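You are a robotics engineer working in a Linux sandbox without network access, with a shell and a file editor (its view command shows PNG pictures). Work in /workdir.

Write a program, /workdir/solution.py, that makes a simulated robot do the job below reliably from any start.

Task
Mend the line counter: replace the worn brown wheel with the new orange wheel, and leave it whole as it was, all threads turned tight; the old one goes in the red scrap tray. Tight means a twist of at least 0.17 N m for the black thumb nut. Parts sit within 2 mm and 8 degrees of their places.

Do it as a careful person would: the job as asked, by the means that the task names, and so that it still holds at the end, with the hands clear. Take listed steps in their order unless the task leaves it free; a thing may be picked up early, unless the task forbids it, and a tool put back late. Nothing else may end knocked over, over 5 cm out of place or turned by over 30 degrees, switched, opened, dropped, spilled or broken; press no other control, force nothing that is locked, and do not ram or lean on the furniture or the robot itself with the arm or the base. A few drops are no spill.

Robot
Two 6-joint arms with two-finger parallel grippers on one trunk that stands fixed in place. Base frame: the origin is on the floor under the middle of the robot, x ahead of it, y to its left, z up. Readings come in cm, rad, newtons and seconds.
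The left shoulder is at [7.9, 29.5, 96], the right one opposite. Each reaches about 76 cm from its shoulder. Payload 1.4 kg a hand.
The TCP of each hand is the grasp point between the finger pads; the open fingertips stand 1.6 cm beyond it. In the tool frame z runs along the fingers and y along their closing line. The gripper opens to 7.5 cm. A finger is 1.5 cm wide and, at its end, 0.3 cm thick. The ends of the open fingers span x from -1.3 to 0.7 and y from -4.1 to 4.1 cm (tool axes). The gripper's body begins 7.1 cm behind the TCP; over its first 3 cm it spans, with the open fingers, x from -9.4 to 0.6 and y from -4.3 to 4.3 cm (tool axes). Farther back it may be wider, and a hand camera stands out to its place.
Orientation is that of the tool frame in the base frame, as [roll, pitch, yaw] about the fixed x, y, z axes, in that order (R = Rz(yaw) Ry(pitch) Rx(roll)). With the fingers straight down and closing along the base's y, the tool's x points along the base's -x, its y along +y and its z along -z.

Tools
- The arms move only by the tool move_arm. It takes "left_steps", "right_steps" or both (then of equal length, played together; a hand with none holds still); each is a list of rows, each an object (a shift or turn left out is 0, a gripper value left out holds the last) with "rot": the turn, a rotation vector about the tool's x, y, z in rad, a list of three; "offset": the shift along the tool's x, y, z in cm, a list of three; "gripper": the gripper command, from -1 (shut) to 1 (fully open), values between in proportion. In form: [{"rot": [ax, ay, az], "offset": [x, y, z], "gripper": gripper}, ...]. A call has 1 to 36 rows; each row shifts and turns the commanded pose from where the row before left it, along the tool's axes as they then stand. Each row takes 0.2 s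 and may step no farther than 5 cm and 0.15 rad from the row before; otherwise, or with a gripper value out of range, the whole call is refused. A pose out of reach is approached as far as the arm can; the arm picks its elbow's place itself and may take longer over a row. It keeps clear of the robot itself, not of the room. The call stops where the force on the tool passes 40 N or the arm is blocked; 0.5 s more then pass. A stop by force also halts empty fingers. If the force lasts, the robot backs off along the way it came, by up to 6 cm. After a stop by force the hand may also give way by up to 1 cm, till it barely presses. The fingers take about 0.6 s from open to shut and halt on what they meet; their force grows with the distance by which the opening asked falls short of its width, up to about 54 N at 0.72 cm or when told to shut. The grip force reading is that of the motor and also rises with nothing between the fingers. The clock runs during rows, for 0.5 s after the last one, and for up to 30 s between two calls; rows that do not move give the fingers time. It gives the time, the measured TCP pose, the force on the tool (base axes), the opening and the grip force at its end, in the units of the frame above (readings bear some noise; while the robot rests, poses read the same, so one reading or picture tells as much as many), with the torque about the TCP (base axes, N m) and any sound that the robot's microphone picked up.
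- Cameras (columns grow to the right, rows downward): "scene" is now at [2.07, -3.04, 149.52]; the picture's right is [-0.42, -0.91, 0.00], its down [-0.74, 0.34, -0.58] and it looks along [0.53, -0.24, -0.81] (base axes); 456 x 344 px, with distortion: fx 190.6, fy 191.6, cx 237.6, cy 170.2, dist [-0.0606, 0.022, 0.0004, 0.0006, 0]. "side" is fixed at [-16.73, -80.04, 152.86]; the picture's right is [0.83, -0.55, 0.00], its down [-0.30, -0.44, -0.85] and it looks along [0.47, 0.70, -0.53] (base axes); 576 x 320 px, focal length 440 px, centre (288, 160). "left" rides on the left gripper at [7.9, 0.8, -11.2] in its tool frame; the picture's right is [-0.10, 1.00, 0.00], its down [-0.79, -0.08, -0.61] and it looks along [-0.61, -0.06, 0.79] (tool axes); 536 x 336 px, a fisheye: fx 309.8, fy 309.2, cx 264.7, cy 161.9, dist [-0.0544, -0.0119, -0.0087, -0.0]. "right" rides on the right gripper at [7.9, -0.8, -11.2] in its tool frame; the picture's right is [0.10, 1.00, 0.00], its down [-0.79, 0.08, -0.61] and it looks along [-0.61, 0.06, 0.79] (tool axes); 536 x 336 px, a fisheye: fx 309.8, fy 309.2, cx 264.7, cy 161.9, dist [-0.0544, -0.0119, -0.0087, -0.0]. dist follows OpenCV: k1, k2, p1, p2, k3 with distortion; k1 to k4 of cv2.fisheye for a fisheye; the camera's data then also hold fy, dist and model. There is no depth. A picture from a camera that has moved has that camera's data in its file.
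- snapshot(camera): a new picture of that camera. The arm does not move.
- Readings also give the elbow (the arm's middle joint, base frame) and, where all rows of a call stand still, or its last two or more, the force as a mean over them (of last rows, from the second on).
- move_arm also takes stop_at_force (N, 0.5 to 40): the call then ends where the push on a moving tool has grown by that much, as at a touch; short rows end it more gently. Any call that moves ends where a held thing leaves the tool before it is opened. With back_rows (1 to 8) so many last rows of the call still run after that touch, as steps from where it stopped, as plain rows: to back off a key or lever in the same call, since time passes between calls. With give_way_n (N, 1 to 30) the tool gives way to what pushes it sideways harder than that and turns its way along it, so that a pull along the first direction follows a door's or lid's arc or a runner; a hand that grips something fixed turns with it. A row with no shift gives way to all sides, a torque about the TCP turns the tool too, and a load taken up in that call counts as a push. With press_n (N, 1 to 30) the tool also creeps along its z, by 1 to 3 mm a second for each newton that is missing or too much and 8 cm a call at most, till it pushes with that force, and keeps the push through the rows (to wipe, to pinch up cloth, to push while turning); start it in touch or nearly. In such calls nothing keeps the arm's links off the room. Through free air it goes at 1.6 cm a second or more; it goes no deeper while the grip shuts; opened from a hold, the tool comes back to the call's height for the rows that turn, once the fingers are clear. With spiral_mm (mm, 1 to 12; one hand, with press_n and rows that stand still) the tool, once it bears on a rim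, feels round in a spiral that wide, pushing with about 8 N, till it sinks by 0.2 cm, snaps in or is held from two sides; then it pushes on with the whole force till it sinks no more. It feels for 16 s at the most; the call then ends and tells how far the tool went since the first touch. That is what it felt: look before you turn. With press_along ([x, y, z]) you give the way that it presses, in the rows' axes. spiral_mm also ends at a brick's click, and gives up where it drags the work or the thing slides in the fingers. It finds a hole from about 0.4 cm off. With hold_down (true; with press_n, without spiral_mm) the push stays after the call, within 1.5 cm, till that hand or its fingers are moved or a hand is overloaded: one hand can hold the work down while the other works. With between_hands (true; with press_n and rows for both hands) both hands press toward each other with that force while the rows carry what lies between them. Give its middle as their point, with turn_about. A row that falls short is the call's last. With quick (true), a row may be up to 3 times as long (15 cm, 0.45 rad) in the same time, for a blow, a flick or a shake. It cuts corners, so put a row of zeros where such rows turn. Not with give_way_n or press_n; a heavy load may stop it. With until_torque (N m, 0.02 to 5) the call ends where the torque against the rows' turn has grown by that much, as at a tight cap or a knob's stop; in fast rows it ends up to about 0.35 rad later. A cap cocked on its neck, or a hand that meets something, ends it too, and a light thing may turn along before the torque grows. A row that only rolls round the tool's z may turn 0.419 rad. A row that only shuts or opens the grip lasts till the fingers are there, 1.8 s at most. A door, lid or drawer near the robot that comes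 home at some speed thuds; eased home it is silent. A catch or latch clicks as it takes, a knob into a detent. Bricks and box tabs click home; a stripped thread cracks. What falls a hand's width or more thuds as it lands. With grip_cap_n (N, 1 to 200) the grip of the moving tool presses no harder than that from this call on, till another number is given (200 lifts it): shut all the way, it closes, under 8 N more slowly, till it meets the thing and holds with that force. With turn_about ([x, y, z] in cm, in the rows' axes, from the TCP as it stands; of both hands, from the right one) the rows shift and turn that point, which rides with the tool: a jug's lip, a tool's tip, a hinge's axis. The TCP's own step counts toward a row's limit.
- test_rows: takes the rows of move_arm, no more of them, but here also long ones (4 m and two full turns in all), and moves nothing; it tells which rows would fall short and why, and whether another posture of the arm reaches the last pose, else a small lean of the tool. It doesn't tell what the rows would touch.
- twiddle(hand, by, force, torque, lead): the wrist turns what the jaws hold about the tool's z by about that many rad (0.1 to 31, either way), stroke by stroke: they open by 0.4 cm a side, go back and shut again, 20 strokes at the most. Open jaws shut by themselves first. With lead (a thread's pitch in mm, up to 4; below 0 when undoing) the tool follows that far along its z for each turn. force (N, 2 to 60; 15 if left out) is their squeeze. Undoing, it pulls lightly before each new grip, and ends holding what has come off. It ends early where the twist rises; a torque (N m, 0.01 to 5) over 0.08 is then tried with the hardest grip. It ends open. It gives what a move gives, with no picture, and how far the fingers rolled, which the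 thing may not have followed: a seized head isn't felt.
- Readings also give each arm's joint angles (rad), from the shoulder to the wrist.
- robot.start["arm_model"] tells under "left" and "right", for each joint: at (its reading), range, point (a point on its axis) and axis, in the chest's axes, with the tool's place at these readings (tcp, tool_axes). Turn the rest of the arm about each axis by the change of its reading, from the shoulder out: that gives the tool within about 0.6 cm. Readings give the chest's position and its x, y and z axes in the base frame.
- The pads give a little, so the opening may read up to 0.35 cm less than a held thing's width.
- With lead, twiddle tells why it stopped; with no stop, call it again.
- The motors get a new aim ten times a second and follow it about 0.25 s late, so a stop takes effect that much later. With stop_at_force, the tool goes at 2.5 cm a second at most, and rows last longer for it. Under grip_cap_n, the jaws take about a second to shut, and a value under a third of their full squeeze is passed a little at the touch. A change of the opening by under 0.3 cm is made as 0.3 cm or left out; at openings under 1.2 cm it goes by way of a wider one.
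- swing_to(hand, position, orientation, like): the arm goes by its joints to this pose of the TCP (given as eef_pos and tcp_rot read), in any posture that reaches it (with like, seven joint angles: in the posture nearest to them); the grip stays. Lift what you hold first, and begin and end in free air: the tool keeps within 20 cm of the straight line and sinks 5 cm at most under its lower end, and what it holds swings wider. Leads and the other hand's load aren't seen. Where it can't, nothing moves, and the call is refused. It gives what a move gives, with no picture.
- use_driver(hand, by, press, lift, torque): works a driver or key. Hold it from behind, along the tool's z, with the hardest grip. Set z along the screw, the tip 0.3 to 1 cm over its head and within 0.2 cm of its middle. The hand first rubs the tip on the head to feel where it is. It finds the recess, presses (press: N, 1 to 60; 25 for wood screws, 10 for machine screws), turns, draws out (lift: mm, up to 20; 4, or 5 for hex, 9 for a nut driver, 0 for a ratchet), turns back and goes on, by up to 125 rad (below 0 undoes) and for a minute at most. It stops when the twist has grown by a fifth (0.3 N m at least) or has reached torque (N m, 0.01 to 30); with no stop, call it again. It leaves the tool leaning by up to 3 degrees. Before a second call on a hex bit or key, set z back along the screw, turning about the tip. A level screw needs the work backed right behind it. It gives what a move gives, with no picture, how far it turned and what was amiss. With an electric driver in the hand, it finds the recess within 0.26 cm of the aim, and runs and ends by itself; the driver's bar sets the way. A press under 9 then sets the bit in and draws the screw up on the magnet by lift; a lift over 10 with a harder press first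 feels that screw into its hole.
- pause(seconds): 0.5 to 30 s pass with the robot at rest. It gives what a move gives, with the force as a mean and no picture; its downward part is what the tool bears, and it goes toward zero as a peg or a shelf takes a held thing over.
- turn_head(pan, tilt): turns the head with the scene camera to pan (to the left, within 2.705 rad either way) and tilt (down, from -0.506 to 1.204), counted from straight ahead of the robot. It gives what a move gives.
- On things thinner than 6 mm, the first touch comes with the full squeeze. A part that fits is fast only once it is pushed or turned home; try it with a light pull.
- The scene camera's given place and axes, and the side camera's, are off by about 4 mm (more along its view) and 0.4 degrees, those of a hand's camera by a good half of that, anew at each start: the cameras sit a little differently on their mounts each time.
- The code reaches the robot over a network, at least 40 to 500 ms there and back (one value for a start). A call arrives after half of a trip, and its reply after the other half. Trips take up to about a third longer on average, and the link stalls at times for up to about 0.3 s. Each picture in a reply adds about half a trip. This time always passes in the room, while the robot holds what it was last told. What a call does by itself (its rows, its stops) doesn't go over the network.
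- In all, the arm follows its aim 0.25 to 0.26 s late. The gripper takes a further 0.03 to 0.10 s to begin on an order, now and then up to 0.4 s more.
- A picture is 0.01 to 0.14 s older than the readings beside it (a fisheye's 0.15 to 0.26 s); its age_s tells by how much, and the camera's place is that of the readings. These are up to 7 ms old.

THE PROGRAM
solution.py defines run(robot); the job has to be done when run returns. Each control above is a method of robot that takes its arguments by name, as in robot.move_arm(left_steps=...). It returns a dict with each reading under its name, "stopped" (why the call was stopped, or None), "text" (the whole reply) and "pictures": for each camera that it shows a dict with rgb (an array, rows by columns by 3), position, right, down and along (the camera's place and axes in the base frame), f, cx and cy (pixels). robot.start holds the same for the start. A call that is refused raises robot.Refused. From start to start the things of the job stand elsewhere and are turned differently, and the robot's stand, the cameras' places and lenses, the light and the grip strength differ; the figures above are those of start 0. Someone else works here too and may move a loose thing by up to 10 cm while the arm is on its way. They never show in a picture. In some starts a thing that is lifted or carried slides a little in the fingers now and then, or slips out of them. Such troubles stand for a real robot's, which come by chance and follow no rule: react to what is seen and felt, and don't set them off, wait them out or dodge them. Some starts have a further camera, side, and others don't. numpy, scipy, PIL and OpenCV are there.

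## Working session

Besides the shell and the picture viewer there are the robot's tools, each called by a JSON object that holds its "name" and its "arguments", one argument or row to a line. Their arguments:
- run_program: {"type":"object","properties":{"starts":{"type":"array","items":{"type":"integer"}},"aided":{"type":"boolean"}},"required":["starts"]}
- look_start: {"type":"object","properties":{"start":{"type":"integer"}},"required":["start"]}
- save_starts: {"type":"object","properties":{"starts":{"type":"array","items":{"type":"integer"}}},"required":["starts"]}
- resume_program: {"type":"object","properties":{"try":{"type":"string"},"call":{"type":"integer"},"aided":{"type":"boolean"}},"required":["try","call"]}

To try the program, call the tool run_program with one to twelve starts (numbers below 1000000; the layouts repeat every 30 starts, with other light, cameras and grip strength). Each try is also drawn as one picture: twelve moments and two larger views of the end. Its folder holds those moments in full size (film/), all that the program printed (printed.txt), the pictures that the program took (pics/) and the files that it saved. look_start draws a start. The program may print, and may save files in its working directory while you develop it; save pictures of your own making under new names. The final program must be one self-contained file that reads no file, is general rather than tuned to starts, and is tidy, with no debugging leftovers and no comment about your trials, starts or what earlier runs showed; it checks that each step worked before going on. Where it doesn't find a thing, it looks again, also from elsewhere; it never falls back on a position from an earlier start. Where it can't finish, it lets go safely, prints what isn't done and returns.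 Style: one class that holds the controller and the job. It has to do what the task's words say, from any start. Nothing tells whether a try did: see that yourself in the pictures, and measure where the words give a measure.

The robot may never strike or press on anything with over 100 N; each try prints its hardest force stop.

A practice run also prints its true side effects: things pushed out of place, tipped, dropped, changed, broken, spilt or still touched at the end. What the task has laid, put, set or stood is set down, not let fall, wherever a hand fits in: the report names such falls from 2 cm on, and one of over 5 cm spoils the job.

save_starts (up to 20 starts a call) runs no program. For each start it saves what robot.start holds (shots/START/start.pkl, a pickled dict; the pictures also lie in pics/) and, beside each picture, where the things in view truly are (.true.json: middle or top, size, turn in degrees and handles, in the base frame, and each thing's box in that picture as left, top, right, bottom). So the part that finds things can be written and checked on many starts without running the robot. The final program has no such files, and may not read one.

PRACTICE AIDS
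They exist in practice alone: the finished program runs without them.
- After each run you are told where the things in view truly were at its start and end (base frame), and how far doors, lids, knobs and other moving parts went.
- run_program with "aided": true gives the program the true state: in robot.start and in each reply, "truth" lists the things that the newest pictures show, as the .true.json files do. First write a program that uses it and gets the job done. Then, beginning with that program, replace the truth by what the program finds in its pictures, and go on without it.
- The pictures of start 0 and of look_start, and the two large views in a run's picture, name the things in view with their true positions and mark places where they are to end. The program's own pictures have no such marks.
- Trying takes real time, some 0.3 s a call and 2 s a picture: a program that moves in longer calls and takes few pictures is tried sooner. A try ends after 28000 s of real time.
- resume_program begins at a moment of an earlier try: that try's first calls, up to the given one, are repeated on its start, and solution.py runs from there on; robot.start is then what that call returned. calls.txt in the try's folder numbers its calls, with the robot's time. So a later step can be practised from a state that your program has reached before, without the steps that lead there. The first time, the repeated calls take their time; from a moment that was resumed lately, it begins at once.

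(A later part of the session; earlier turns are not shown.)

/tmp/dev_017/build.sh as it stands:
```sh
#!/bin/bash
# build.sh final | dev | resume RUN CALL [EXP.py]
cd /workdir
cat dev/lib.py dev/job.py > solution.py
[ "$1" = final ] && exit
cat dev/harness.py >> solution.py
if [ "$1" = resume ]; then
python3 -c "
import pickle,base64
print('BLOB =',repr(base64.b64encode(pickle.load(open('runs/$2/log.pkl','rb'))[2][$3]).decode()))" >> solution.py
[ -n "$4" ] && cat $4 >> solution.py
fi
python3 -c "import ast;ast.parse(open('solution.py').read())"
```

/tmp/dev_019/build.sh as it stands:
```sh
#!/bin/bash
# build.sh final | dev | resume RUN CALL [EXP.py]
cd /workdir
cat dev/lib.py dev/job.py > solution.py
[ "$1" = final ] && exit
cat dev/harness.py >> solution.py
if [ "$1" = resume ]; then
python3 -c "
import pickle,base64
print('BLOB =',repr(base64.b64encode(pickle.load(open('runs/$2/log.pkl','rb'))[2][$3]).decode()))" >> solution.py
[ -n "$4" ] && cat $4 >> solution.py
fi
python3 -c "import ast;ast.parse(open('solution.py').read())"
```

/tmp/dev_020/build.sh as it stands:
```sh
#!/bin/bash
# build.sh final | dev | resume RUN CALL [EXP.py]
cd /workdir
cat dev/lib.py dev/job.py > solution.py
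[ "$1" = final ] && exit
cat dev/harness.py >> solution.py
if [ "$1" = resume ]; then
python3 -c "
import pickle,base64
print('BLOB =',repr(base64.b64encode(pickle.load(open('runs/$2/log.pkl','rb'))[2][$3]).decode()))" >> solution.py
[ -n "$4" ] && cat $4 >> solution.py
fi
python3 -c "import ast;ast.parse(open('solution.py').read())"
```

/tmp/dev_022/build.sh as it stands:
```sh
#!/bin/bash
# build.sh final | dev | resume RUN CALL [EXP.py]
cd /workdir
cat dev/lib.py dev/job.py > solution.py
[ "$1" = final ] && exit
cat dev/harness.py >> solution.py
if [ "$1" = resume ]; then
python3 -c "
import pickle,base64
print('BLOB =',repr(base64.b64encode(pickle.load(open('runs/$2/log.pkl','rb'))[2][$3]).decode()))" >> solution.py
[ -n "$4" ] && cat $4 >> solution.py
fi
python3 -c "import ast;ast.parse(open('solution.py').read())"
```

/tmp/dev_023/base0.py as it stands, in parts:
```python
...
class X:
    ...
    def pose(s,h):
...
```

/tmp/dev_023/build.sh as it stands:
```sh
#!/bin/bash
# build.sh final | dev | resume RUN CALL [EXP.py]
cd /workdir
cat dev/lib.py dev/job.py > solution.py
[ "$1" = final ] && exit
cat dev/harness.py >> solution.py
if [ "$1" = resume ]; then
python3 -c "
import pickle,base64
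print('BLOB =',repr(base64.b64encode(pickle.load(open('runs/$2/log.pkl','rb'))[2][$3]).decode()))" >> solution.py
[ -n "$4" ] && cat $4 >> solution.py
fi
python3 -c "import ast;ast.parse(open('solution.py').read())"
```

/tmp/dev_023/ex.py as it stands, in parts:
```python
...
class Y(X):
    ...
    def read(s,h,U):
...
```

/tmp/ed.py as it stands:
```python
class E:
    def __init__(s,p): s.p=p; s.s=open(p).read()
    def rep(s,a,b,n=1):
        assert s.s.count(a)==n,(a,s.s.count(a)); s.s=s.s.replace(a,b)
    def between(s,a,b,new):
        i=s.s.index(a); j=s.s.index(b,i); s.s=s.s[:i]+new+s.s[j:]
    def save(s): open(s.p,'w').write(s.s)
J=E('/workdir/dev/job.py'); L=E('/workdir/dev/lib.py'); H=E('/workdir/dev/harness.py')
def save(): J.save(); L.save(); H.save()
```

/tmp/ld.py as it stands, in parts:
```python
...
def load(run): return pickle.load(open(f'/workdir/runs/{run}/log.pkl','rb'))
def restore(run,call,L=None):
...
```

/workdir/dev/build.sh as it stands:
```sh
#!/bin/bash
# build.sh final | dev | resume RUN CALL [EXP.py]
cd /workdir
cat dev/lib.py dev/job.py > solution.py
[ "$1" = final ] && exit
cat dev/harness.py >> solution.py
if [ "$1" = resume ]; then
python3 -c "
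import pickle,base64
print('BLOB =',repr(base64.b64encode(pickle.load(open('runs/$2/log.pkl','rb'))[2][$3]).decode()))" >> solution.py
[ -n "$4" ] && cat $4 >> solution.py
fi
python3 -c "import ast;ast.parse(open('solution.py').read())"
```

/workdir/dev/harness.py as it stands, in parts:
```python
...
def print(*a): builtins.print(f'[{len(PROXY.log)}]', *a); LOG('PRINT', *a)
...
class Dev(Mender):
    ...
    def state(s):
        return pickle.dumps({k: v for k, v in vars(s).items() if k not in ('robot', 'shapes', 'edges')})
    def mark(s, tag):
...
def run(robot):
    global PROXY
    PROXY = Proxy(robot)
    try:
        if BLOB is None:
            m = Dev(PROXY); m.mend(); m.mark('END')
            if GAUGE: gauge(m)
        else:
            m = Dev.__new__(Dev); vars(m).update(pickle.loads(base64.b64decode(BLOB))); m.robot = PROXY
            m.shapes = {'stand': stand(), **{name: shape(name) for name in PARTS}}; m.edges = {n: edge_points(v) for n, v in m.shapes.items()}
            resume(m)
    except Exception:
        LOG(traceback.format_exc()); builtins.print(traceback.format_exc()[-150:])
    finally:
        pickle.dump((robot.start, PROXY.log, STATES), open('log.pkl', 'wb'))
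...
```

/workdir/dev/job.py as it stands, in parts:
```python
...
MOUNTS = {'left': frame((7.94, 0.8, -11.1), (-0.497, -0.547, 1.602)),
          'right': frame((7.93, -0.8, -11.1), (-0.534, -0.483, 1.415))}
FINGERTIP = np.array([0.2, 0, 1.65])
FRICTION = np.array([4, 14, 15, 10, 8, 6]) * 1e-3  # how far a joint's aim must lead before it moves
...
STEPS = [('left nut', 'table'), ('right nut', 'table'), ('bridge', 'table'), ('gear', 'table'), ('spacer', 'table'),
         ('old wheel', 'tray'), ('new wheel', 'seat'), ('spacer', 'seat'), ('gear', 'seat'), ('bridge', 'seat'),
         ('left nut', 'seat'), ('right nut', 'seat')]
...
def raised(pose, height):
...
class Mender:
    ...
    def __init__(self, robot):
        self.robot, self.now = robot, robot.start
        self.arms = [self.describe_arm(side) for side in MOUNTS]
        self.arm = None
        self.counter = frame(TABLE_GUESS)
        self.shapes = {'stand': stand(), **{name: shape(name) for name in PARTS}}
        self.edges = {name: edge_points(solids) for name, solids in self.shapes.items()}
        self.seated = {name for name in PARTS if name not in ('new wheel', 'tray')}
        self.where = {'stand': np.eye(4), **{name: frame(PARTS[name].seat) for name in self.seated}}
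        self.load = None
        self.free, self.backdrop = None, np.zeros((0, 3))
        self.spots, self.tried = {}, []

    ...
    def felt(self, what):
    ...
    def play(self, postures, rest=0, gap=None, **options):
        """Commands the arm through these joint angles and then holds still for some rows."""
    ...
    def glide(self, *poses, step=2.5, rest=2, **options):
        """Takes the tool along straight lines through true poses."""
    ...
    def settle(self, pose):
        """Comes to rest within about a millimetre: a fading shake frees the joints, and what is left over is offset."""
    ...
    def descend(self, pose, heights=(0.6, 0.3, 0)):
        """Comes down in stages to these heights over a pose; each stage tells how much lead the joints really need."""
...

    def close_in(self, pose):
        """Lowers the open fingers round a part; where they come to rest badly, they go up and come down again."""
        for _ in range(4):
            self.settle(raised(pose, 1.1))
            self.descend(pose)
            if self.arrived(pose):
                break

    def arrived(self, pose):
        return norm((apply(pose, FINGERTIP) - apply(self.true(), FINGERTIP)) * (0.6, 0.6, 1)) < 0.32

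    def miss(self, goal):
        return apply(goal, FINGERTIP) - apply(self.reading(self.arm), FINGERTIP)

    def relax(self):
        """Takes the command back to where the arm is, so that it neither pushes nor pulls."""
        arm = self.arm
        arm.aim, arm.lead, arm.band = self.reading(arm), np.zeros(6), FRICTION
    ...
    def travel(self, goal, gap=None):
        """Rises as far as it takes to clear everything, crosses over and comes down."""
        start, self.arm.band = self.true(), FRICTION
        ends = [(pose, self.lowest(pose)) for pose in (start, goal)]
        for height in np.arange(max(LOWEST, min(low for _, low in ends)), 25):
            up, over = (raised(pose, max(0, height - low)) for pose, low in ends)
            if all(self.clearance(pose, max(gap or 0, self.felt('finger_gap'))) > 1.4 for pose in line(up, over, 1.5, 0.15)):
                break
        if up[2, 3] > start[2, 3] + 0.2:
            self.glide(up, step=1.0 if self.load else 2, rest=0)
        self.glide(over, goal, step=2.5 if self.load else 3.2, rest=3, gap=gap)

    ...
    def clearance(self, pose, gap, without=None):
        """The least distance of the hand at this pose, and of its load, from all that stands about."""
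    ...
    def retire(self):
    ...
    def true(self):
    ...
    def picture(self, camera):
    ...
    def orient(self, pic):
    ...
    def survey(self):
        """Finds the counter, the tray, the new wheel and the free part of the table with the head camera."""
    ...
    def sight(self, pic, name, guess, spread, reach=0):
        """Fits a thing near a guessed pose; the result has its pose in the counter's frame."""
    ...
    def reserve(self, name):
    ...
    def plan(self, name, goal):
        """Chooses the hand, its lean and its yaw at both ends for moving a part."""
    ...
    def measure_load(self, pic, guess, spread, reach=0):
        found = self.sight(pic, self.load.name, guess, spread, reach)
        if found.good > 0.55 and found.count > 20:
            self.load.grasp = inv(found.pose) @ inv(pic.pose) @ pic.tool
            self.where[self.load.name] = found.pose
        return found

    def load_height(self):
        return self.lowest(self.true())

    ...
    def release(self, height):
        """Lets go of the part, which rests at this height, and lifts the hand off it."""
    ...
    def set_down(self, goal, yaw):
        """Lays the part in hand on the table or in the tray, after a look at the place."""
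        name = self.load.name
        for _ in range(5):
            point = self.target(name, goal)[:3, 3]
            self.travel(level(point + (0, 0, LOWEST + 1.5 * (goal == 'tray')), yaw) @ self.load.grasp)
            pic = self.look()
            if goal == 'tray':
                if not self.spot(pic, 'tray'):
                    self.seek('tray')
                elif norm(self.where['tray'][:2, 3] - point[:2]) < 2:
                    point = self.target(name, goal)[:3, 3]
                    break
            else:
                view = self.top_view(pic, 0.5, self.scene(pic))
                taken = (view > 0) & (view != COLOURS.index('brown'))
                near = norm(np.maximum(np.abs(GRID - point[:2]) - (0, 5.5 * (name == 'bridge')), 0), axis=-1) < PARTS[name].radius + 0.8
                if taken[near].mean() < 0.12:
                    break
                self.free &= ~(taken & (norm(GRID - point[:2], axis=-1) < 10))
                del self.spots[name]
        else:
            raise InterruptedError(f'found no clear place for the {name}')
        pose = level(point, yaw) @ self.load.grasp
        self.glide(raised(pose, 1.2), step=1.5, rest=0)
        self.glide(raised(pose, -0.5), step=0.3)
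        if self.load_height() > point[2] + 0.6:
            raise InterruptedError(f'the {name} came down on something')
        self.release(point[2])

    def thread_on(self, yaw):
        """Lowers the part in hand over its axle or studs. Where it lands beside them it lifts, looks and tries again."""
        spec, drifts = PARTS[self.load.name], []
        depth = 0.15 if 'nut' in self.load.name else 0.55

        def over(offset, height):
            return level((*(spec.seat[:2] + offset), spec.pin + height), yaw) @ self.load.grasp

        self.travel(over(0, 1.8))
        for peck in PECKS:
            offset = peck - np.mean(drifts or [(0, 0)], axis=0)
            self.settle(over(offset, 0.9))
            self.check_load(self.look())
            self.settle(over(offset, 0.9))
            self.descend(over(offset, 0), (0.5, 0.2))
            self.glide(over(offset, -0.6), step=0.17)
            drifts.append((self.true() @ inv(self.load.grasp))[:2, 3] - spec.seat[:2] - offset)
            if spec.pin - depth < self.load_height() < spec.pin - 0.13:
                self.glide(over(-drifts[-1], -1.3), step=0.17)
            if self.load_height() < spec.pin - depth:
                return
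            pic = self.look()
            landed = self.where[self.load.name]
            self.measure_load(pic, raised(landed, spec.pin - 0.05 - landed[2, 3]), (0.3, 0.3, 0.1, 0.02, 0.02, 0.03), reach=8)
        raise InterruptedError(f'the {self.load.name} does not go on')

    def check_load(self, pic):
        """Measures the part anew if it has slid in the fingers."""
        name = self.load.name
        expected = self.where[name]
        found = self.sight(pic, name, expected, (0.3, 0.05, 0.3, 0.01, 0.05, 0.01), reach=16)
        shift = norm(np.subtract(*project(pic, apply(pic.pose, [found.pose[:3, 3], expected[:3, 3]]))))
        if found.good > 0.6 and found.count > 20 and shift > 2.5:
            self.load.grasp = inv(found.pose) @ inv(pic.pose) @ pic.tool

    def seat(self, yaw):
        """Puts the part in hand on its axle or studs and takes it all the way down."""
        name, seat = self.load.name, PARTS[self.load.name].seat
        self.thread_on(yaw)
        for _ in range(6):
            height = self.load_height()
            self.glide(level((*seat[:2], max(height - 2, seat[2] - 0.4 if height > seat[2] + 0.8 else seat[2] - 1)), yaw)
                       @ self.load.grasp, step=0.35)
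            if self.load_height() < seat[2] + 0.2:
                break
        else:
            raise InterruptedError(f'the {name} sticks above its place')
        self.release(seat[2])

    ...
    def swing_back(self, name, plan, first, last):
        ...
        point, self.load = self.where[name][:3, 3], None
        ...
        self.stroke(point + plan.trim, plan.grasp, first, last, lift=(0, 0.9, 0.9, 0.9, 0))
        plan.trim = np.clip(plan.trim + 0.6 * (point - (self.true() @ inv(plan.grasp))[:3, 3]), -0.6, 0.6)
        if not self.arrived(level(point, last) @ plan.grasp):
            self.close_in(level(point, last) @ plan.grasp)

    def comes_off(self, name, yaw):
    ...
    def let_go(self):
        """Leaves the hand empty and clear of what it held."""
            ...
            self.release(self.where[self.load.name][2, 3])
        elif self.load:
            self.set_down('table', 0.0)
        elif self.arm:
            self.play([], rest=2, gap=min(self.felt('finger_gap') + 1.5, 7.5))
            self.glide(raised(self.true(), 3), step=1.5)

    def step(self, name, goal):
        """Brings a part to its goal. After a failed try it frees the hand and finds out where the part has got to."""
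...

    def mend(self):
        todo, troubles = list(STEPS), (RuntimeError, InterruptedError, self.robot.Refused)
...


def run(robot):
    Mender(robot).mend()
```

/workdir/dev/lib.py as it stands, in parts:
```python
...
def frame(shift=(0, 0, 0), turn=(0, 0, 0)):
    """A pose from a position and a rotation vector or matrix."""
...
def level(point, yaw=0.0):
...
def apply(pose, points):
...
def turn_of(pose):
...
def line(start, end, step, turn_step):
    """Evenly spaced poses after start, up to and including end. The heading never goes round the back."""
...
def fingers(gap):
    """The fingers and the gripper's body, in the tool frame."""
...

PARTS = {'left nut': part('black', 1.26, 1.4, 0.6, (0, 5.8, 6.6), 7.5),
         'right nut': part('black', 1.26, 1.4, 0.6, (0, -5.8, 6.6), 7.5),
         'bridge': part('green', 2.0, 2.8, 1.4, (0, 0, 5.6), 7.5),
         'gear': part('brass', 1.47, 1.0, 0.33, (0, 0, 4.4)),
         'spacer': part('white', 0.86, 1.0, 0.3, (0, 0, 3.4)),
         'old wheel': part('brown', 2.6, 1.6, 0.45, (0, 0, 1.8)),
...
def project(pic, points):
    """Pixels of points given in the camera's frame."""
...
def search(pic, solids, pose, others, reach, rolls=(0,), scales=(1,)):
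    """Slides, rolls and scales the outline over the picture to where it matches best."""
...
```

```bash
cd /workdir && python3 - <<'E'
exec(open('/tmp/ed.py').read())
J.between('    def check_load(', '    def seat(', '')
J.rep('''    def load_height(self):''','''    def check_load(self):
        """Takes a look, and measures the part in hand anew if it has slid in the fingers. Gives the picture."""
        pic, name = self.look(), self.load.name
        expected, slides = self.where[name], np.arange(0, PARTS[name].height - PARTS[name].hold + 0.3, 0.45)
        fits = [self.sight(pic, name, raised(expected, -slide), (0.15, 0.05, 0.3, 0.01, 0.05, 0.01), reach=8)
                for slide in slides]
        found = max(fits, key=lambda found: found.good * (found.count > 20) + 0.05 * (found is fits[0]))
        shift = norm(np.subtract(*project(pic, apply(pic.pose, [found.pose[:3, 3], expected[:3, 3]]))))
        if found.good > 0.6 and found.count > 20 and shift > 2.5:
            self.hold_at(pic, found.pose)
        return pic

    def hold_at(self, pic, pose):
        self.load.grasp, self.where[self.load.name] = inv(pose) @ inv(pic.pose) @ pic.tool, pose

    def load_height(self):''')
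J.rep('''            self.load.grasp = inv(found.pose) @ inv(pic.pose) @ pic.tool
            self.where[self.load.name] = found.pose
        return found
''','''            self.hold_at(pic, found.pose)
''')
J.rep('''yaw) @ self.load.grasp)
            pic = self.look()
            if goal == 'tray':''','''yaw) @ self.load.grasp)
            pic = self.check_load()
            if goal == 'tray':''')
J.rep('''        self.travel(over(0, 1.8))
''','''        self.travel(over(0, 2.1))
        self.check_load()
''')
J.rep("self.check_load(self.look())","self.check_load()")
J.rep('''        elif self.load:
            self.set_down('table', 0.0)
''','''        elif self.load:
            self.play([], rest=2)
            self.check_load()
            self.set_down('table', 0.0)
''')
J.rep('''        start, self.arm.band = self.true(), FRICTION
''','''        start, self.arm.band = self.true(), FRICTION
        opening, room = max(gap or 0, self.felt('finger_gap')), 2.0 if self.load else 1.4
''')
J.rep("if all(self.clearance(pose, max(gap or 0, self.felt('finger_gap'))) > 1.4 for pose in line(up, over, 1.5, 0.15)):","if all(self.clearance(pose, opening) > room for pose in line(up, over, 1.5, 0.15)):")
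J.between('    def close_in(', '    def miss(', '''    def close_in(self, pose):
        """Lowers the open fingers round a part; where they come to rest badly, they go up and come down again."""
        aim = pose
        for _ in range(5):
            self.settle(raised(aim, 1.1))
            self.descend(aim)
            if self.arrived(pose):
                break
            aim = frame(0.5 * np.clip(self.way_to(pose), -0.5, 0.5)) @ aim

    def way_to(self, pose):
        return apply(pose, FINGERTIP) - apply(self.true(), FINGERTIP)

    def arrived(self, pose):
        return norm(self.way_to(pose) * (0.6, 0.6, 1)) < 0.32

''')
J.rep('''        plan.trim = np.clip(plan.trim + 0.6 * (point - (self.true() @ inv(plan.grasp))[:3, 3]), -0.6, 0.6)
        if not self.arrived(level(point, last) @ plan.grasp):
            self.close_in(level(point, last) @ plan.grasp)
''','''        pose = level(point, last) @ plan.grasp
        plan.trim = np.clip(plan.trim + 0.6 * self.way_to(pose), -0.6, 0.6)
        if not self.arrived(pose):
            self.close_in(pose)
''')
L.rep("1.26, 1.4, 0.6,","1.26, 1.4, 0.65,",2)
save()
E
cat > /tmp/t2.py <<'E'
exec(open('/tmp/ld.py').read())
KEY={'left nut':'nut','right nut':'nut','bridge':'bridge','gear':'gear','spacer':'spacer','old wheel':'brown','new wheel':'orange'}
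for run in sys.argv[1:]:
    L=load(run); start,log,states=L
    b=[t for t in start.get('truth',[]) if 'bridge' in t['name']]
    W=level((*b[0]['centre'][:2],74),np.radians(b[0]['yaw']+90)); n=0
    for c in sorted(states):
        if c>len(log) or log[c-1][0]!='snapshot': continue
        m=restore(run,c,L)
        if not m.load: continue
        name=m.load.name
        def look():
            pic=m.picture(m.arm.side); pic.read,pic.tool=pic.place@inv(MOUNTS[m.arm.side]),inv(m.arm.mount); m.orient(pic); return pic
        m.look=look; look(); before=m.where[name].copy()
        if before[2,3]<3: continue
        m.check_load(); after=m.where[name]; n+=1
        ts=[apply(inv(W),t['centre'])-(0,0,PARTS[name].height/2) for t in log[c-1][2]['truth'] if KEY[name] in t['name'] and 'centre' in t]
        t=min(ts,key=lambda p:norm(p-after[:3,3])) if ts else np.full(3,np.nan)
        if norm(after-before)>1e-6: print(run[-7:],c,name,'err before',(before[:3,3]-t)*10,'after',(after[:3,3]-t)*10,'rot',np.degrees(turn_of(after@inv(before))).round(1))
    print(run,n,'checks')
E
python3 /tmp/t2.py 023_start43 023_start13 023_start44 023_start74 023_start66 023_start55 023_start59 023_start31 | cut -c1-150
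```

```text
start43 194 right nut err before [-0.95  1.48 -0.73] after [-1.04  1.1   1.01] rot [ 0.1  0.4 -0. ]
start43 275 old wheel err before [ 0.27 -1.7  12.68] after [-0.35 -1.46  0.38] rot [0.2 0.1 0.1]
start43 280 old wheel err before [ 0.51  1.45 12.5 ] after [-0.26  1.56  0.29] rot [0.2 0.1 0.1]
start43 285 old wheel err before [ 0.97  1.3  12.55] after [0.42 1.43 0.31] rot [ 0.2 -0.3  0.1]
start43 290 old wheel err before [ 0.59  1.75 12.96] after [0.1  1.96 0.84] rot [ 0.3 -0.8  0.1]
start43 295 old wheel err before [ 0.68  1.32 12.84] after [0.   1.4  0.96] rot [ 0.1 -0.8  0.1]
start43 300 old wheel err before [ 0.74  1.6  12.44] after [-0.05  1.73  0.76] rot [ 0.3 -0.8  0.1]
start43 305 old wheel err before [ 0.23  2.43 12.07] after [-0.54  2.6   0.44] rot [ 0.4 -0.5  0.1]
start43 310 old wheel err before [ 0.61  1.79 12.08] after [-0.24  1.97  0.62] rot [ 0.4 -0.7  0.1]
start43 315 old wheel err before [ 0.96  1.45 12.42] after [0.26 1.58 1.02] rot [ 0.3 -0.9  0.1]
start43 320 old wheel err before [ 0.8   2.31 12.37] after [-0.09  2.51  1.16] rot [ 0.5 -0.5  0.1]
start43 325 old wheel err before [ 0.79  1.72 12.18] after [-0.03  1.97  1.07] rot [ 0.4 -0.6  0.1]
023_start43 19 checks
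start13 216 right nut err before [-0.56  1.4  -0.98] after [-0.36  0.71  0.45] rot [ 0.2 -0.5 -0. ]
023_start13 15 checks
start44 246 bridge err before [-0.52 -1.17 -0.33] after [ 0.3   0.35 -0.12] rot [ 0.2 -0.   0.2]
023_start44 17 checks
023_start74 15 checks
023_start66 15 checks
023_start55 17 checks
start59 243 gear err before [ 1.03 -1.77  0.07] after [-0.76 -0.09  0.78] rot [-0.1  0.5  0. ]
023_start59 16 checks
start31 409 gear err before [-4.67  0.05  5.02] after [-4.03 -0.24  2.48] rot [0.2 6.3 0. ]
023_start31 19 checks
```

```bash
cd /workdir && python3 - <<'E'
exec(open('/tmp/ed.py').read())
J.between('    def mend(self):', 'def run(', '''    def abandon(self):
        """Empties the hand in any case: what can't be laid on the free table is lowered where it is."""
        with suppress(*self.troubles):
            self.let_go()
        with suppress(*self.troubles):
            if self.load:
                self.glide(raised(self.true(), -self.load_height()), step=0.3, stop_at_force=10)
        with suppress(*self.troubles):
            if self.load:
                self.release(self.load_height())

    def mend(self):
        todo = list(STEPS)
        try:
            self.survey()
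            for name in 'bridge', 'gear', 'spacer', 'left nut', 'right nut':
                self.reserve(name)
            while todo:
                self.step(*todo[0])
                del todo[0]
            print('Done: the new wheel is in, both nuts are tight and the old wheel lies in the tray.')
        except self.troubles as trouble:
            print(f'Giving up: {trouble}. Not done:', ', '.join(f'{name} to the {goal}' for name, goal in todo))
            self.abandon()
        with suppress(*self.troubles):
            self.retire()


''')
J.rep("        self.robot, self.now = robot, robot.start\n","        self.robot, self.now = robot, robot.start\n        self.troubles = RuntimeError, InterruptedError, robot.Refused\n")
H.rep("('robot', 'shapes', 'edges')","('robot', 'shapes', 'edges', 'troubles')")
H.rep("m.robot = PROXY\n","m.robot = PROXY; m.troubles = RuntimeError, InterruptedError, robot.Refused\n")
save()
E
cat > /tmp/tight.py <<'E'
import glob,re,sys,numpy as np
for f in sorted(sum((glob.glob(f'/workdir/runs/{p}_*/dbg.txt') for p in sys.argv[1:]),[])):
    lines=open(f).read().split('\n'); out=[]
    for i,l in enumerate(lines):
        if 'MARK' in l and 'nut -> seat' in l:
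            seq=[]
            for k in lines[i+1:]:
                if 'MARK' in k: break
                if ' stroke ' in k:
                    grip=float(re.search(r'grip (\S+)',k)[1]); M=float(re.search(r'M \[.*?, .*?, (\S+)\]',k)[1])
                    y=re.search(r'\]\), (\S+), \d+\)',k)
                    if grip<3: seq.append((M,float(y[1]) if y else np.nan))
            if len(seq)<5: continue
            Ms=np.array([s[0] for s in seq]); base=np.median(Ms[Ms<0.18])
            ys=np.array([s[1] for s in seq]); d=(ys[-5:]-ys[-1]+180)%360-180
            out.append('b%.2f '%base+' '.join('%.0f:%.2f'%(a,b) for a,b in zip(d,Ms[-5:])))
    print(f[14:-8].replace('_start','/'),' | '.join(out))
E
python3 /tmp/tight.py 022 023
```

```text
022/13 
022/18 b0.08 47:0.08 35:0.13 23:0.11 11:0.24 0:0.38 | b0.07 48:0.09 36:0.06 24:0.20 12:0.33 0:0.46
022/19 b0.08 45:0.11 33:0.10 21:0.15 9:0.30 0:0.39 | b0.09 40:0.10 29:0.12 18:0.16 9:0.32 0:0.43
022/21 b0.08 39:0.09 28:0.11 16:0.19 6:0.35 0:0.44 | b0.07 26:0.06 15:0.25 4:0.35 1:0.31 0:0.43
022/23 b0.08 31:0.09 19:0.09 8:0.26 5:0.30 0:0.44 | b0.08 46:0.11 34:0.09 22:0.17 10:0.33 0:0.49
022/24 b0.08 47:0.08 35:0.06 22:0.08 11:0.27 0:0.39 | b0.08 45:0.08 33:0.08 21:0.23 9:0.33 0:0.43
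022/25 b0.06 45:0.08 32:0.06 20:0.21 9:0.34 0:0.47 | b0.08 48:0.10 35:0.11 23:0.11 11:0.32 0:0.45
022/26 b0.08 35:0.06 23:0.13 13:0.27 7:0.36 0:0.49 | b0.07 43:0.12 30:0.09 19:0.17 8:0.30 0:0.44
022/29 b0.09 45:0.10 33:0.12 21:0.15 10:0.22 0:0.41 | b0.07 45:0.05 32:0.05 21:0.20 10:0.24 0:0.45
022/36 b0.08 41:0.10 30:0.15 19:0.35 8:0.36 0:0.45 | b0.09 43:0.09 31:0.12 20:0.28 10:0.34 0:0.48
022/44 
022/67 b0.08 43:0.07 31:0.09 19:0.13 8:0.27 0:0.41 | b0.07 36:0.10 24:0.20 14:0.31 11:0.35 0:0.46
023/13 b0.07 27:0.07 16:0.20 7:0.30 5:0.34 0:0.41 | b0.08 38:0.09 26:0.06 15:0.20 5:0.28 0:0.42
023/23 b0.07 44:0.07 32:0.09 20:0.11 9:0.30 0:0.44 | b0.08 47:0.10 34:0.09 23:0.11 11:0.23 0:0.38
023/31 b0.08 47:0.12 35:0.13 22:0.14 11:0.23 0:0.37 | b0.09 47:0.12 34:0.12 23:0.20 11:0.35 0:0.58
023/40 b0.07 28:0.07 16:0.18 6:0.29 6:0.29 0:0.37 | b0.07 32:0.14 20:0.21 12:0.29 6:0.29 0:0.44
023/43 
023/44 b0.07 41:0.12 28:0.09 17:0.22 7:0.34 0:0.43 | b0.09 47:0.10 34:0.07 22:0.18 10:0.31 0:0.40
023/48 b0.07 41:0.09 29:0.09 18:0.20 7:0.34 0:0.51 | b0.08 28:0.10 16:0.24 5:0.31 0:0.19 0:0.38
023/49 b0.08 48:0.08 36:0.09 23:0.11 12:0.22 0:0.41 | b0.09 49:0.12 37:0.12 24:0.12 12:0.20 0:0.37
023/55 b0.06 48:0.08 35:0.10 23:0.10 11:0.30 0:0.49 | b0.09 49:0.06 36:0.13 24:0.11 12:0.26 0:0.37
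023/59 b0.08 45:0.07 33:0.10 22:0.10 11:0.22 0:0.40 | b0.09 44:0.14 32:0.08 20:0.14 9:0.32 0:0.40
023/66 b0.08 45:0.10 33:0.10 21:0.07 10:0.22 0:0.39 | b0.08 49:0.11 36:0.12 24:0.23 12:0.34 0:0.53
023/74 b0.07 31:0.08 19:0.12 8:0.29 3:0.32 0:0.44 | b0.09 36:0.10 25:0.11 14:0.24 7:0.27 0:0.42
```

```bash
cd /workdir && dev/build.sh dev && python3 -m pyflakes solution.py 2>&1 | head
```

```text
python3.13: No module named pyflakes
```

{"name": "run_program", "arguments": {
  "starts": [43,32,33,34,35,37,38,39,41,42,45,46],
  "aided": true
}}

```text
start 43: the program ran to its end; ended at 1346 s after 677 calls; force stops 0; side effects: none; picture: runs/024_start43/film.png
truly, at the start (base frame, cm): new orange wheel middle [44.1, 25.3, 74.8], turned -27.0 degrees; dial bridge middle [51.5, 9.5, 81.0], turned -90.0 degrees; black thumb nut middle [51.5, 15.3, 81.3], turned -90.0 degrees; black thumb nut middle [51.5, 3.7, 81.3], turned -90.0 degrees; worn brown wheel middle [51.5, 9.5, 76.6], turned -90.0 degrees; scrap tray top [47.8, -8.3, 74.4], turned 108.0 degrees; red scrap tray middle [47.8, -8.3, 75.5], turned 108.0 degrees
truly, at the end (base frame, cm): new orange wheel middle [51.5, 9.5, 76.6], turned -28.0 degrees; white spacer middle [51.5, 9.5, 77.9], turned -93.0 degrees; brass counter gear middle [51.5, 9.5, 78.9], turned -90.0 degrees; dial bridge middle [51.5, 9.5, 81.0], turned -90.0 degrees; black thumb nut middle [51.5, 15.3, 81.3], turned -171.0 degrees; black thumb nut middle [51.5, 3.7, 81.3], turned -97.0 degrees; worn brown wheel middle [48.1, -8.4, 75.2], turned -89.0 degrees; scrap tray top [47.9, -8.3, 74.4], turned 108.0 degrees; green t-shirt middle [59.9, -48.5, 74.2], its own corners (two of the hem, then the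 upper outer ends) [[33.9, -66.8, 74.2], [33.9, -30.3, 74.3], [72.6, -21.1, 74.3], [72.6, -76.0, 74.3]], the middle of its top edge [82.3, -48.5, 74.2], 100% lying open
[676] Done: the new wheel is in, both nuts are tight and the old wheel lies in the tray.

start 32: the program ran to its end; ended at 1097 s after 647 calls; force stops 0; side effects: none; picture: runs/024_start32/film.png
truly, at the start (base frame, cm): new orange wheel middle [55.8, 5.1, 74.8], turned 122.0 degrees; brass counter gear middle [46.5, 9.5, 78.9], turned -90.0 degrees; dial bridge middle [46.5, 9.5, 81.0], turned -90.0 degrees; black thumb nut middle [46.5, 15.3, 81.3], turned -90.0 degrees; black thumb nut middle [46.5, 3.7, 81.3], turned -90.0 degrees; worn brown wheel middle [46.5, 9.5, 76.6], turned -90.0 degrees; scrap tray top [47.1, -10.5, 74.4], turned 65.0 degrees; red scrap tray middle [47.1, -10.5, 75.5], turned 65.0 degrees
truly, at the end (base frame, cm): new orange wheel middle [46.5, 9.5, 76.6], turned 122.0 degrees; brass counter gear middle [46.5, 9.5, 78.9], turned -90.0 degrees; dial bridge middle [46.5, 9.5, 81.0], turned -90.0 degrees; black thumb nut middle [46.5, 15.3, 81.3], turned -173.0 degrees; black thumb nut middle [46.5, 3.7, 81.3], turned -52.0 degrees; worn brown wheel middle [47.2, -10.5, 75.2], turned -110.0 degrees; scrap tray top [47.1, -10.6, 74.4], turned 65.0 degrees; green t-shirt middle [54.9, -48.5, 74.2], its own corners (two of the hem, then the upper outer ends) [[28.9, -66.8, 74.2], [28.9, -30.3, 74.3], [67.6, -21.1, 74.3], [67.6, -76.0, 74.3]], the middle of its top edge [77.3, -48.5, 74.2], 100% lying open
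[646] Done: the new wheel is in, both nuts are tight and the old wheel lies in the tray.

start 33: the program ran to its end; ended at 1346 s after 652 calls; force stops 0; side effects: none; picture: runs/024_start33/film.png
truly, at the start (base frame, cm): new orange wheel middle [37.8, 15.3, 74.8], turned -96.0 degrees; brass counter gear middle [46.5, 4.5, 78.9], turned -90.0 degrees; dial bridge middle [46.5, 4.5, 81.0], turned -90.0 degrees; black thumb nut middle [46.5, 10.3, 81.3], turned -90.0 degrees; black thumb nut middle [46.5, -1.3, 81.3], turned -90.0 degrees; worn brown wheel middle [46.5, 4.5, 76.6], turned -90.0 degrees; scrap tray top [39.4, -10.8, 74.4], turned -98.0 degrees; red scrap tray middle [39.4, -10.8, 75.5], turned -98.0 degrees; leaflet middle [65.6, 3.1, 87.3], turned -75.0 degrees
truly, at the end (base frame, cm): new orange wheel middle [46.5, 4.5, 76.6], turned -96.0 degrees; white spacer middle [46.5, 4.5, 77.9], turned -90.0 degrees; brass counter gear middle [46.5, 4.5, 78.9], turned -88.0 degrees; dial bridge middle [46.5, 4.5, 81.0], turned -90.0 degrees; black thumb nut middle [46.5, 10.3, 81.3], turned 3.0 degrees; black thumb nut middle [46.5, -1.3, 81.3], turned -53.0 degrees; worn brown wheel middle [39.3, -10.4, 75.2], turned -110.0 degrees; scrap tray top [39.4, -10.8, 74.4], turned -98.0 degrees; green t-shirt middle [54.9, -53.5, 74.2], its own corners (two of the hem, then the upper outer ends) [[28.9, -71.7, 74.2], [28.9, -35.3, 74.3], [67.6, -26.0, 74.3], [67.6, -81.0, 74.3]], the middle of its top edge [77.3, -53.5, 74.2], 100% lying open; red scrap tray middle [39.4, -10.8, 75.5], turned -98.0 degrees
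[651] Done: the new wheel is in, both nuts are tight and the old wheel lies in the tray.

start 34: the program ran to its end; ended at 1152 s after 643 calls; force stops 0; side effects: none; picture: runs/024_start34/film.png
truly, at the start (base frame, cm): new orange wheel middle [36.8, 15.1, 74.8], turned -99.0 degrees; dial bridge middle [46.5, -0.5, 81.0], turned -90.0 degrees; black thumb nut middle [46.5, 5.3, 81.3], turned -90.0 degrees; black thumb nut middle [46.5, -6.3, 81.3], turned -90.0 degrees; worn brown wheel middle [46.5, -0.5, 76.6], turned -90.0 degrees; scrap tray top [45.4, -20.9, 74.4], turned -95.0 degrees; red scrap tray middle [45.4, -20.9, 75.5], turned -95.0 degrees; leaflet middle [64.7, 0.2, 87.3], turned -82.0 degrees
truly, at the end (base frame, cm): new orange wheel middle [46.5, -0.5, 76.6], turned -101.0 degrees; white spacer middle [46.5, -0.6, 77.9], turned -89.0 degrees; brass counter gear middle [46.5, -0.5, 78.9], turned -94.0 degrees; dial bridge middle [46.5, -0.5, 81.0], turned -90.0 degrees; black thumb nut middle [46.5, 5.3, 81.3], turned -105.0 degrees; black thumb nut middle [46.5, -6.3, 81.3], turned -127.0 degrees; worn brown wheel middle [44.9, -20.6, 75.2], turned -91.0 degrees; scrap tray top [45.4, -20.9, 74.4], turned -95.0 degrees; red scrap tray middle [45.4, -20.9, 75.5], turned -95.0 degrees; green t-shirt middle [54.9, -58.5, 74.2], its own corners (two of the hem, then the upper outer ends) [[28.9, -76.8, 74.2], [28.9, -40.3, 74.3], [67.6, -31.1, 74.3], [67.6, -86.0, 74.3]], the middle of its top edge [77.3, -58.5, 74.2], 100% lying open
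[346] Trying again: the gear left the fingers.
[642] Done: the new wheel is in, both nuts are tight and the old wheel lies in the tray.

start 35: the program ran to its end; ended at 1289 s after 728 calls; force stops 0; side effects: none; picture: runs/024_start35/film.png
truly, at the start (base frame, cm): new orange wheel middle [51.4, 5.2, 74.8], turned -15.0 degrees; brass counter gear middle [51.5, -10.5, 78.9], turned -90.0 degrees; dial bridge middle [51.5, -10.5, 81.0], turned -90.0 degrees; black thumb nut middle [51.5, -4.7, 81.3], turned -90.0 degrees; black thumb nut middle [51.5, -16.3, 81.3], turned -90.0 degrees; worn brown wheel middle [51.5, -10.5, 76.6], turned -90.0 degrees; scrap tray top [48.3, -29.0, 74.4], turned -136.0 degrees; red scrap tray middle [48.3, -29.0, 75.5], turned -136.0 degrees
truly, at the end (base frame, cm): new orange wheel middle [51.5, -10.5, 76.6], turned -13.0 degrees; white spacer middle [51.5, -10.5, 77.9], turned -89.0 degrees; brass counter gear middle [51.5, -10.5, 78.9], turned -91.0 degrees; dial bridge middle [51.5, -10.5, 81.0], turned -90.0 degrees; black thumb nut middle [51.5, -4.7, 81.3], turned -122.0 degrees; black thumb nut middle [51.5, -16.3, 81.3], turned -91.0 degrees; worn brown wheel middle [47.8, -28.9, 75.2], turned -110.0 degrees; scrap tray top [48.3, -29.0, 74.4], turned -136.0 degrees; red scrap tray middle [48.3, -29.0, 75.5], turned -136.0 degrees
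[727] Done: the new wheel is in, both nuts are tight and the old wheel lies in the tray.

start 37: the program ran to its end; ended at 1198 s after 679 calls; force stops 0; side effects: none; picture: runs/024_start37/film.png
truly, at the start (base frame, cm): new orange wheel middle [53.9, 11.6, 74.8], turned -29.0 degrees; dial bridge middle [46.5, -0.5, 81.0], turned -90.0 degrees; black thumb nut middle [46.5, 5.3, 81.3], turned -90.0 degrees; black thumb nut middle [46.5, -6.3, 81.3], turned -90.0 degrees; worn brown wheel middle [46.5, -0.5, 76.6], turned -90.0 degrees; scrap tray top [39.5, -14.1, 74.4], turned -56.0 degrees; red scrap tray middle [39.5, -14.1, 75.5], turned -56.0 degrees; leaflet middle [71.4, -6.6, 87.3], turned -90.0 degrees
truly, at the end (base frame, cm): new orange wheel middle [46.5, -0.5, 76.6], turned -9.0 degrees; white spacer middle [46.5, -0.5, 77.9], turned -93.0 degrees; brass counter gear middle [46.5, -0.5, 78.9], turned -90.0 degrees; dial bridge middle [46.5, -0.5, 81.0], turned -90.0 degrees; black thumb nut middle [46.5, 5.3, 81.3], turned -90.0 degrees; black thumb nut middle [46.5, -6.3, 81.3], turned 1.0 degrees; worn brown wheel middle [39.0, -14.2, 75.2], turned -90.0 degrees; scrap tray top [39.5, -14.2, 74.4], turned -56.0 degrees; red scrap tray middle [39.5, -14.2, 75.5], turned -56.0 degrees; green t-shirt middle [54.9, -58.5, 74.2], its own corners (two of the hem, then the upper outer ends) [[28.9, -76.8, 74.2], [28.9, -40.3, 74.3], [67.6, -31.1, 74.3], [67.6, -86.0, 74.3]], the middle of its top edge [77.3, -58.5, 74.2], 100% lying open
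[678] Done: the new wheel is in, both nuts are tight and the old wheel lies in the tray.

start 38: the program ran to its end; ended at 1255 s after 633 calls; force stops 0; side effects: none; picture: runs/024_start38/film.png
truly, at the start (base frame, cm): new orange wheel middle [49.1, 17.4, 74.8], turned 150.0 degrees; dial bridge middle [46.5, -0.5, 81.0], turned -90.0 degrees; black thumb nut middle [46.5, 5.3, 81.3], turned -90.0 degrees; black thumb nut middle [46.5, -6.3, 81.3], turned -90.0 degrees; worn brown wheel middle [46.5, -0.5, 76.6], turned -90.0 degrees; scrap tray top [47.1, -19.3, 74.4], turned 2.0 degrees; red scrap tray middle [47.1, -19.3, 75.5], turned 2.0 degrees; leaflet middle [67.7, -1.5, 87.3], turned -88.0 degrees
truly, at the end (base frame, cm): new orange wheel middle [46.5, -0.5, 76.6], turned 148.0 degrees; white spacer middle [46.5, -0.5, 77.9], turned -111.0 degrees; brass counter gear middle [46.5, -0.5, 78.9], turned -91.0 degrees; dial bridge middle [46.5, -0.5, 81.0], turned -90.0 degrees; black thumb nut middle [46.5, 5.3, 81.3], turned -110.0 degrees; black thumb nut middle [46.5, -6.3, 81.3], turned -78.0 degrees; worn brown wheel middle [46.8, -19.2, 75.2], turned -89.0 degrees; scrap tray top [47.1, -19.3, 74.4], turned 2.0 degrees; red scrap tray middle [47.1, -19.3, 75.5], turned 2.0 degrees; green t-shirt middle [54.9, -58.5, 74.2], its own corners (two of the hem, then the upper outer ends) [[28.9, -76.8, 74.2], [28.9, -40.3, 74.3], [67.6, -31.1, 74.3], [67.6, -86.0, 74.3]], the middle of its top edge [77.3, -58.5, 74.2], 100% lying open
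[632] Done: the new wheel is in, both nuts are tight and the old wheel lies in the tray.

start 39: the program ran to its end; ended at 1197 s after 647 calls; force stops 0; side effects: none; picture: runs/024_start39/film.png
truly, at the start (base frame, cm): new orange wheel middle [44.9, 4.4, 74.8], turned 79.0 degrees; dial bridge middle [46.5, -10.5, 81.0], turned -90.0 degrees; black thumb nut middle [46.5, -4.7, 81.3], turned -90.0 degrees; black thumb nut middle [46.5, -16.3, 81.3], turned -90.0 degrees; worn brown wheel middle [46.5, -10.5, 76.6], turned -90.0 degrees; scrap tray top [41.0, -31.0, 74.4], turned -72.0 degrees; red scrap tray middle [41.0, -31.0, 75.5], turned -72.0 degrees; leaflet middle [67.9, -17.3, 87.3], turned -97.0 degrees
truly, at the end (base frame, cm): new orange wheel middle [46.5, -10.6, 76.6], turned 59.0 degrees; white spacer middle [46.5, -10.5, 77.9], turned -90.0 degrees; brass counter gear middle [46.5, -10.5, 78.9], turned -91.0 degrees; dial bridge middle [46.5, -10.6, 81.0], turned -90.0 degrees; black thumb nut middle [46.5, -4.7, 81.3], turned -115.0 degrees; black thumb nut middle [46.5, -16.3, 81.3], turned -27.0 degrees; worn brown wheel middle [40.7, -30.8, 75.2], turned -90.0 degrees; scrap tray top [41.0, -31.0, 74.4], turned -72.0 degrees; red scrap tray middle [41.0, -31.0, 75.5], turned -72.0 degrees
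[646] Done: the new wheel is in, both nuts are tight and the old wheel lies in the tray.

start 41: the program ran to its end; ended at 1196 s after 727 calls; force stops 0; side effects: none; picture: runs/024_start41/film.png
truly, at the start (base frame, cm): new orange wheel middle [48.6, 23.9, 74.8], turned -101.0 degrees; brass counter gear middle [46.5, 4.5, 78.9], turned -90.0 degrees; dial bridge middle [46.5, 4.5, 81.0], turned -90.0 degrees; black thumb nut middle [46.5, 10.3, 81.3], turned -90.0 degrees; black thumb nut middle [46.5, -1.3, 81.3], turned -90.0 degrees; worn brown wheel middle [46.5, 4.5, 76.6], turned -90.0 degrees; scrap tray top [42.2, -13.7, 74.4], turned -105.0 degrees; red scrap tray middle [42.2, -13.7, 75.5], turned -105.0 degrees; leaflet middle [65.5, -3.3, 87.3], turned -88.0 degrees
truly, at the end (base frame, cm): new orange wheel middle [46.5, 4.5, 76.6], turned -101.0 degrees; white spacer middle [46.5, 4.5, 77.9], turned -93.0 degrees; brass counter gear middle [46.5, 4.5, 78.9], turned -90.0 degrees; dial bridge middle [46.5, 4.5, 81.0], turned -90.0 degrees; black thumb nut middle [46.5, 10.3, 81.3], turned -171.0 degrees; black thumb nut middle [46.5, -1.3, 81.3], turned -103.0 degrees; worn brown wheel middle [42.6, -14.0, 75.2], turned -111.0 degrees; scrap tray top [42.2, -13.7, 74.4], turned -105.0 degrees; green t-shirt middle [54.9, -53.5, 74.2], its own corners (two of the hem, then the upper outer ends) [[28.9, -71.8, 74.2], [28.9, -35.3, 74.3], [67.6, -26.1, 74.3], [67.6, -81.0, 74.3]], the middle of its top edge [77.3, -53.5, 74.2], 100% lying open; red scrap tray middle [42.2, -13.7, 75.5], turned -105.0 degrees
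[726] Done: the new wheel is in, both nuts are tight and the old wheel lies in the tray.

start 42: the program ran to its end; ended at 1121 s after 630 calls; force stops 0; side effects: none; picture: runs/024_start42/film.png
truly, at the start (base frame, cm): new orange wheel middle [36.7, -6.8, 74.8], turned -64.0 degrees; brass counter gear middle [46.5, -5.5, 78.9], turned -90.0 degrees; dial bridge middle [46.5, -5.5, 81.0], turned -90.0 degrees; black thumb nut middle [46.5, 0.3, 81.3], turned -90.0 degrees; black thumb nut middle [46.5, -11.3, 81.3], turned -90.0 degrees; worn brown wheel middle [46.5, -5.5, 76.6], turned -90.0 degrees; scrap tray top [38.5, -25.3, 74.4], turned -106.0 degrees; red scrap tray middle [38.5, -25.3, 75.5], turned -106.0 degrees
truly, at the end (base frame, cm): new orange wheel middle [46.5, -5.5, 76.6], turned -64.0 degrees; white spacer middle [46.5, -5.5, 77.9], turned -90.0 degrees; brass counter gear middle [46.5, -5.6, 78.9], turned -90.0 degrees; dial bridge middle [46.5, -5.5, 81.0], turned -90.0 degrees; black thumb nut middle [46.5, 0.3, 81.3], turned -38.0 degrees; black thumb nut middle [46.5, -11.3, 81.3], turned -20.0 degrees; worn brown wheel middle [38.2, -25.5, 75.2], turned -91.0 degrees; scrap tray top [38.5, -25.3, 74.4], turned -106.0 degrees; red scrap tray middle [38.5, -25.3, 75.5], turned -106.0 degrees; green t-shirt middle [54.9, -63.5, 74.2], its own corners (two of the hem, then the upper outer ends) [[28.9, -81.8, 74.2], [28.9, -45.3, 74.3], [67.6, -36.1, 74.3], [67.6, -91.0, 74.3]], the middle of its top edge [77.3, -63.5, 74.2], 100% lying open
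[629] Done: the new wheel is in, both nuts are tight and the old wheel lies in the tray.

start 45: the program ran to its end; ended at 1305 s after 720 calls; force stops 0; side effects: none; picture: runs/024_start45/film.png
truly, at the start (base frame, cm): new orange wheel middle [54.5, -1.1, 74.8], turned -47.0 degrees; dial bridge middle [46.5, -10.5, 81.0], turned -90.0 degrees; black thumb nut middle [46.5, -4.7, 81.3], turned -90.0 degrees; black thumb nut middle [46.5, -16.3, 81.3], turned -90.0 degrees; worn brown wheel middle [46.5, -10.5, 76.6], turned -90.0 degrees; scrap tray top [35.2, -12.9, 74.4], turned 96.0 degrees; red scrap tray middle [35.2, -12.9, 75.5], turned 96.0 degrees; leaflet middle [72.0, -12.7, 87.3], turned -93.0 degrees
truly, at the end (base frame, cm): new orange wheel middle [46.5, -10.5, 76.6], turned -87.0 degrees; white spacer middle [46.5, -10.5, 77.9], turned -90.0 degrees; brass counter gear middle [46.5, -10.5, 78.9], turned -90.0 degrees; dial bridge middle [46.5, -10.6, 81.0], turned -90.0 degrees; black thumb nut middle [46.5, -4.7, 81.3], turned -84.0 degrees; black thumb nut middle [46.5, -16.3, 81.3], turned -19.0 degrees; worn brown wheel middle [34.8, -13.2, 75.2], turned -90.0 degrees; scrap tray top [35.2, -12.9, 74.4], turned 96.0 degrees; red scrap tray middle [35.2, -12.9, 75.5], turned 96.0 degrees
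[363] Trying again: the new wheel does not go on.
[719] Done: the new wheel is in, both nuts are tight and the old wheel lies in the tray.

start 46: the program ran to its end; ended at 570 s after 321 calls; force stops 0; side effects: none; picture: runs/024_start46/film.png
truly, at the start (base frame, cm): new orange wheel middle [39.9, 1.1, 74.8], turned -147.0 degrees; brass counter gear middle [51.5, 4.5, 78.9], turned -90.0 degrees; dial bridge middle [51.5, 4.5, 81.0], turned -90.0 degrees; black thumb nut middle [51.5, 10.3, 81.3], turned -90.0 degrees; black thumb nut middle [51.5, -1.3, 81.3], turned -90.0 degrees; worn brown wheel middle [51.5, 4.5, 76.6], turned -90.0 degrees; scrap tray top [45.3, -12.7, 74.4], turned -104.0 degrees; red scrap tray middle [45.3, -12.7, 75.5], turned -104.0 degrees; leaflet middle [70.2, 2.9, 87.3], turned -88.0 degrees
truly, at the end (base frame, cm): new orange wheel middle [39.9, 1.1, 74.8], turned -147.0 degrees; white spacer middle [51.5, 4.5, 77.9], turned -91.0 degrees; brass counter gear middle [51.5, 4.5, 78.9], turned -90.0 degrees; dial bridge middle [37.2, 7.8, 76.1], turned -53.0 degrees; black thumb nut middle [35.1, -4.9, 74.7], turned -55.0 degrees; black thumb nut middle [15.4, 14.5, 5.3], turned -78.0 degrees; worn brown wheel middle [51.5, 4.5, 76.6], turned -91.0 degrees; scrap tray top [45.3, -12.7, 74.4], turned -104.0 degrees; red scrap tray middle [45.3, -12.7, 75.5], turned -104.0 degrees; green t-shirt middle [59.9, -53.5, 74.2], its own corners (two of the hem, then the upper outer ends) [[33.9, -71.8, 74.2], [33.9, -35.3, 74.3], [72.6, -26.1, 74.3], [72.6, -81.0, 74.3]], the middle of its top edge [82.3, -53.5, 74.2], 100% lying open
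[260] Trying again: the bridge left the fingers.
[318] Giving up: the bridge is not to be found. Not done: bridge to the table, gear to the table, spacer to the table, old wheel to the tray, new wheel to the seat, spacer to the seat, gear to the seat, bridge to the seat, left nut to the seat, right nut to the seat
```

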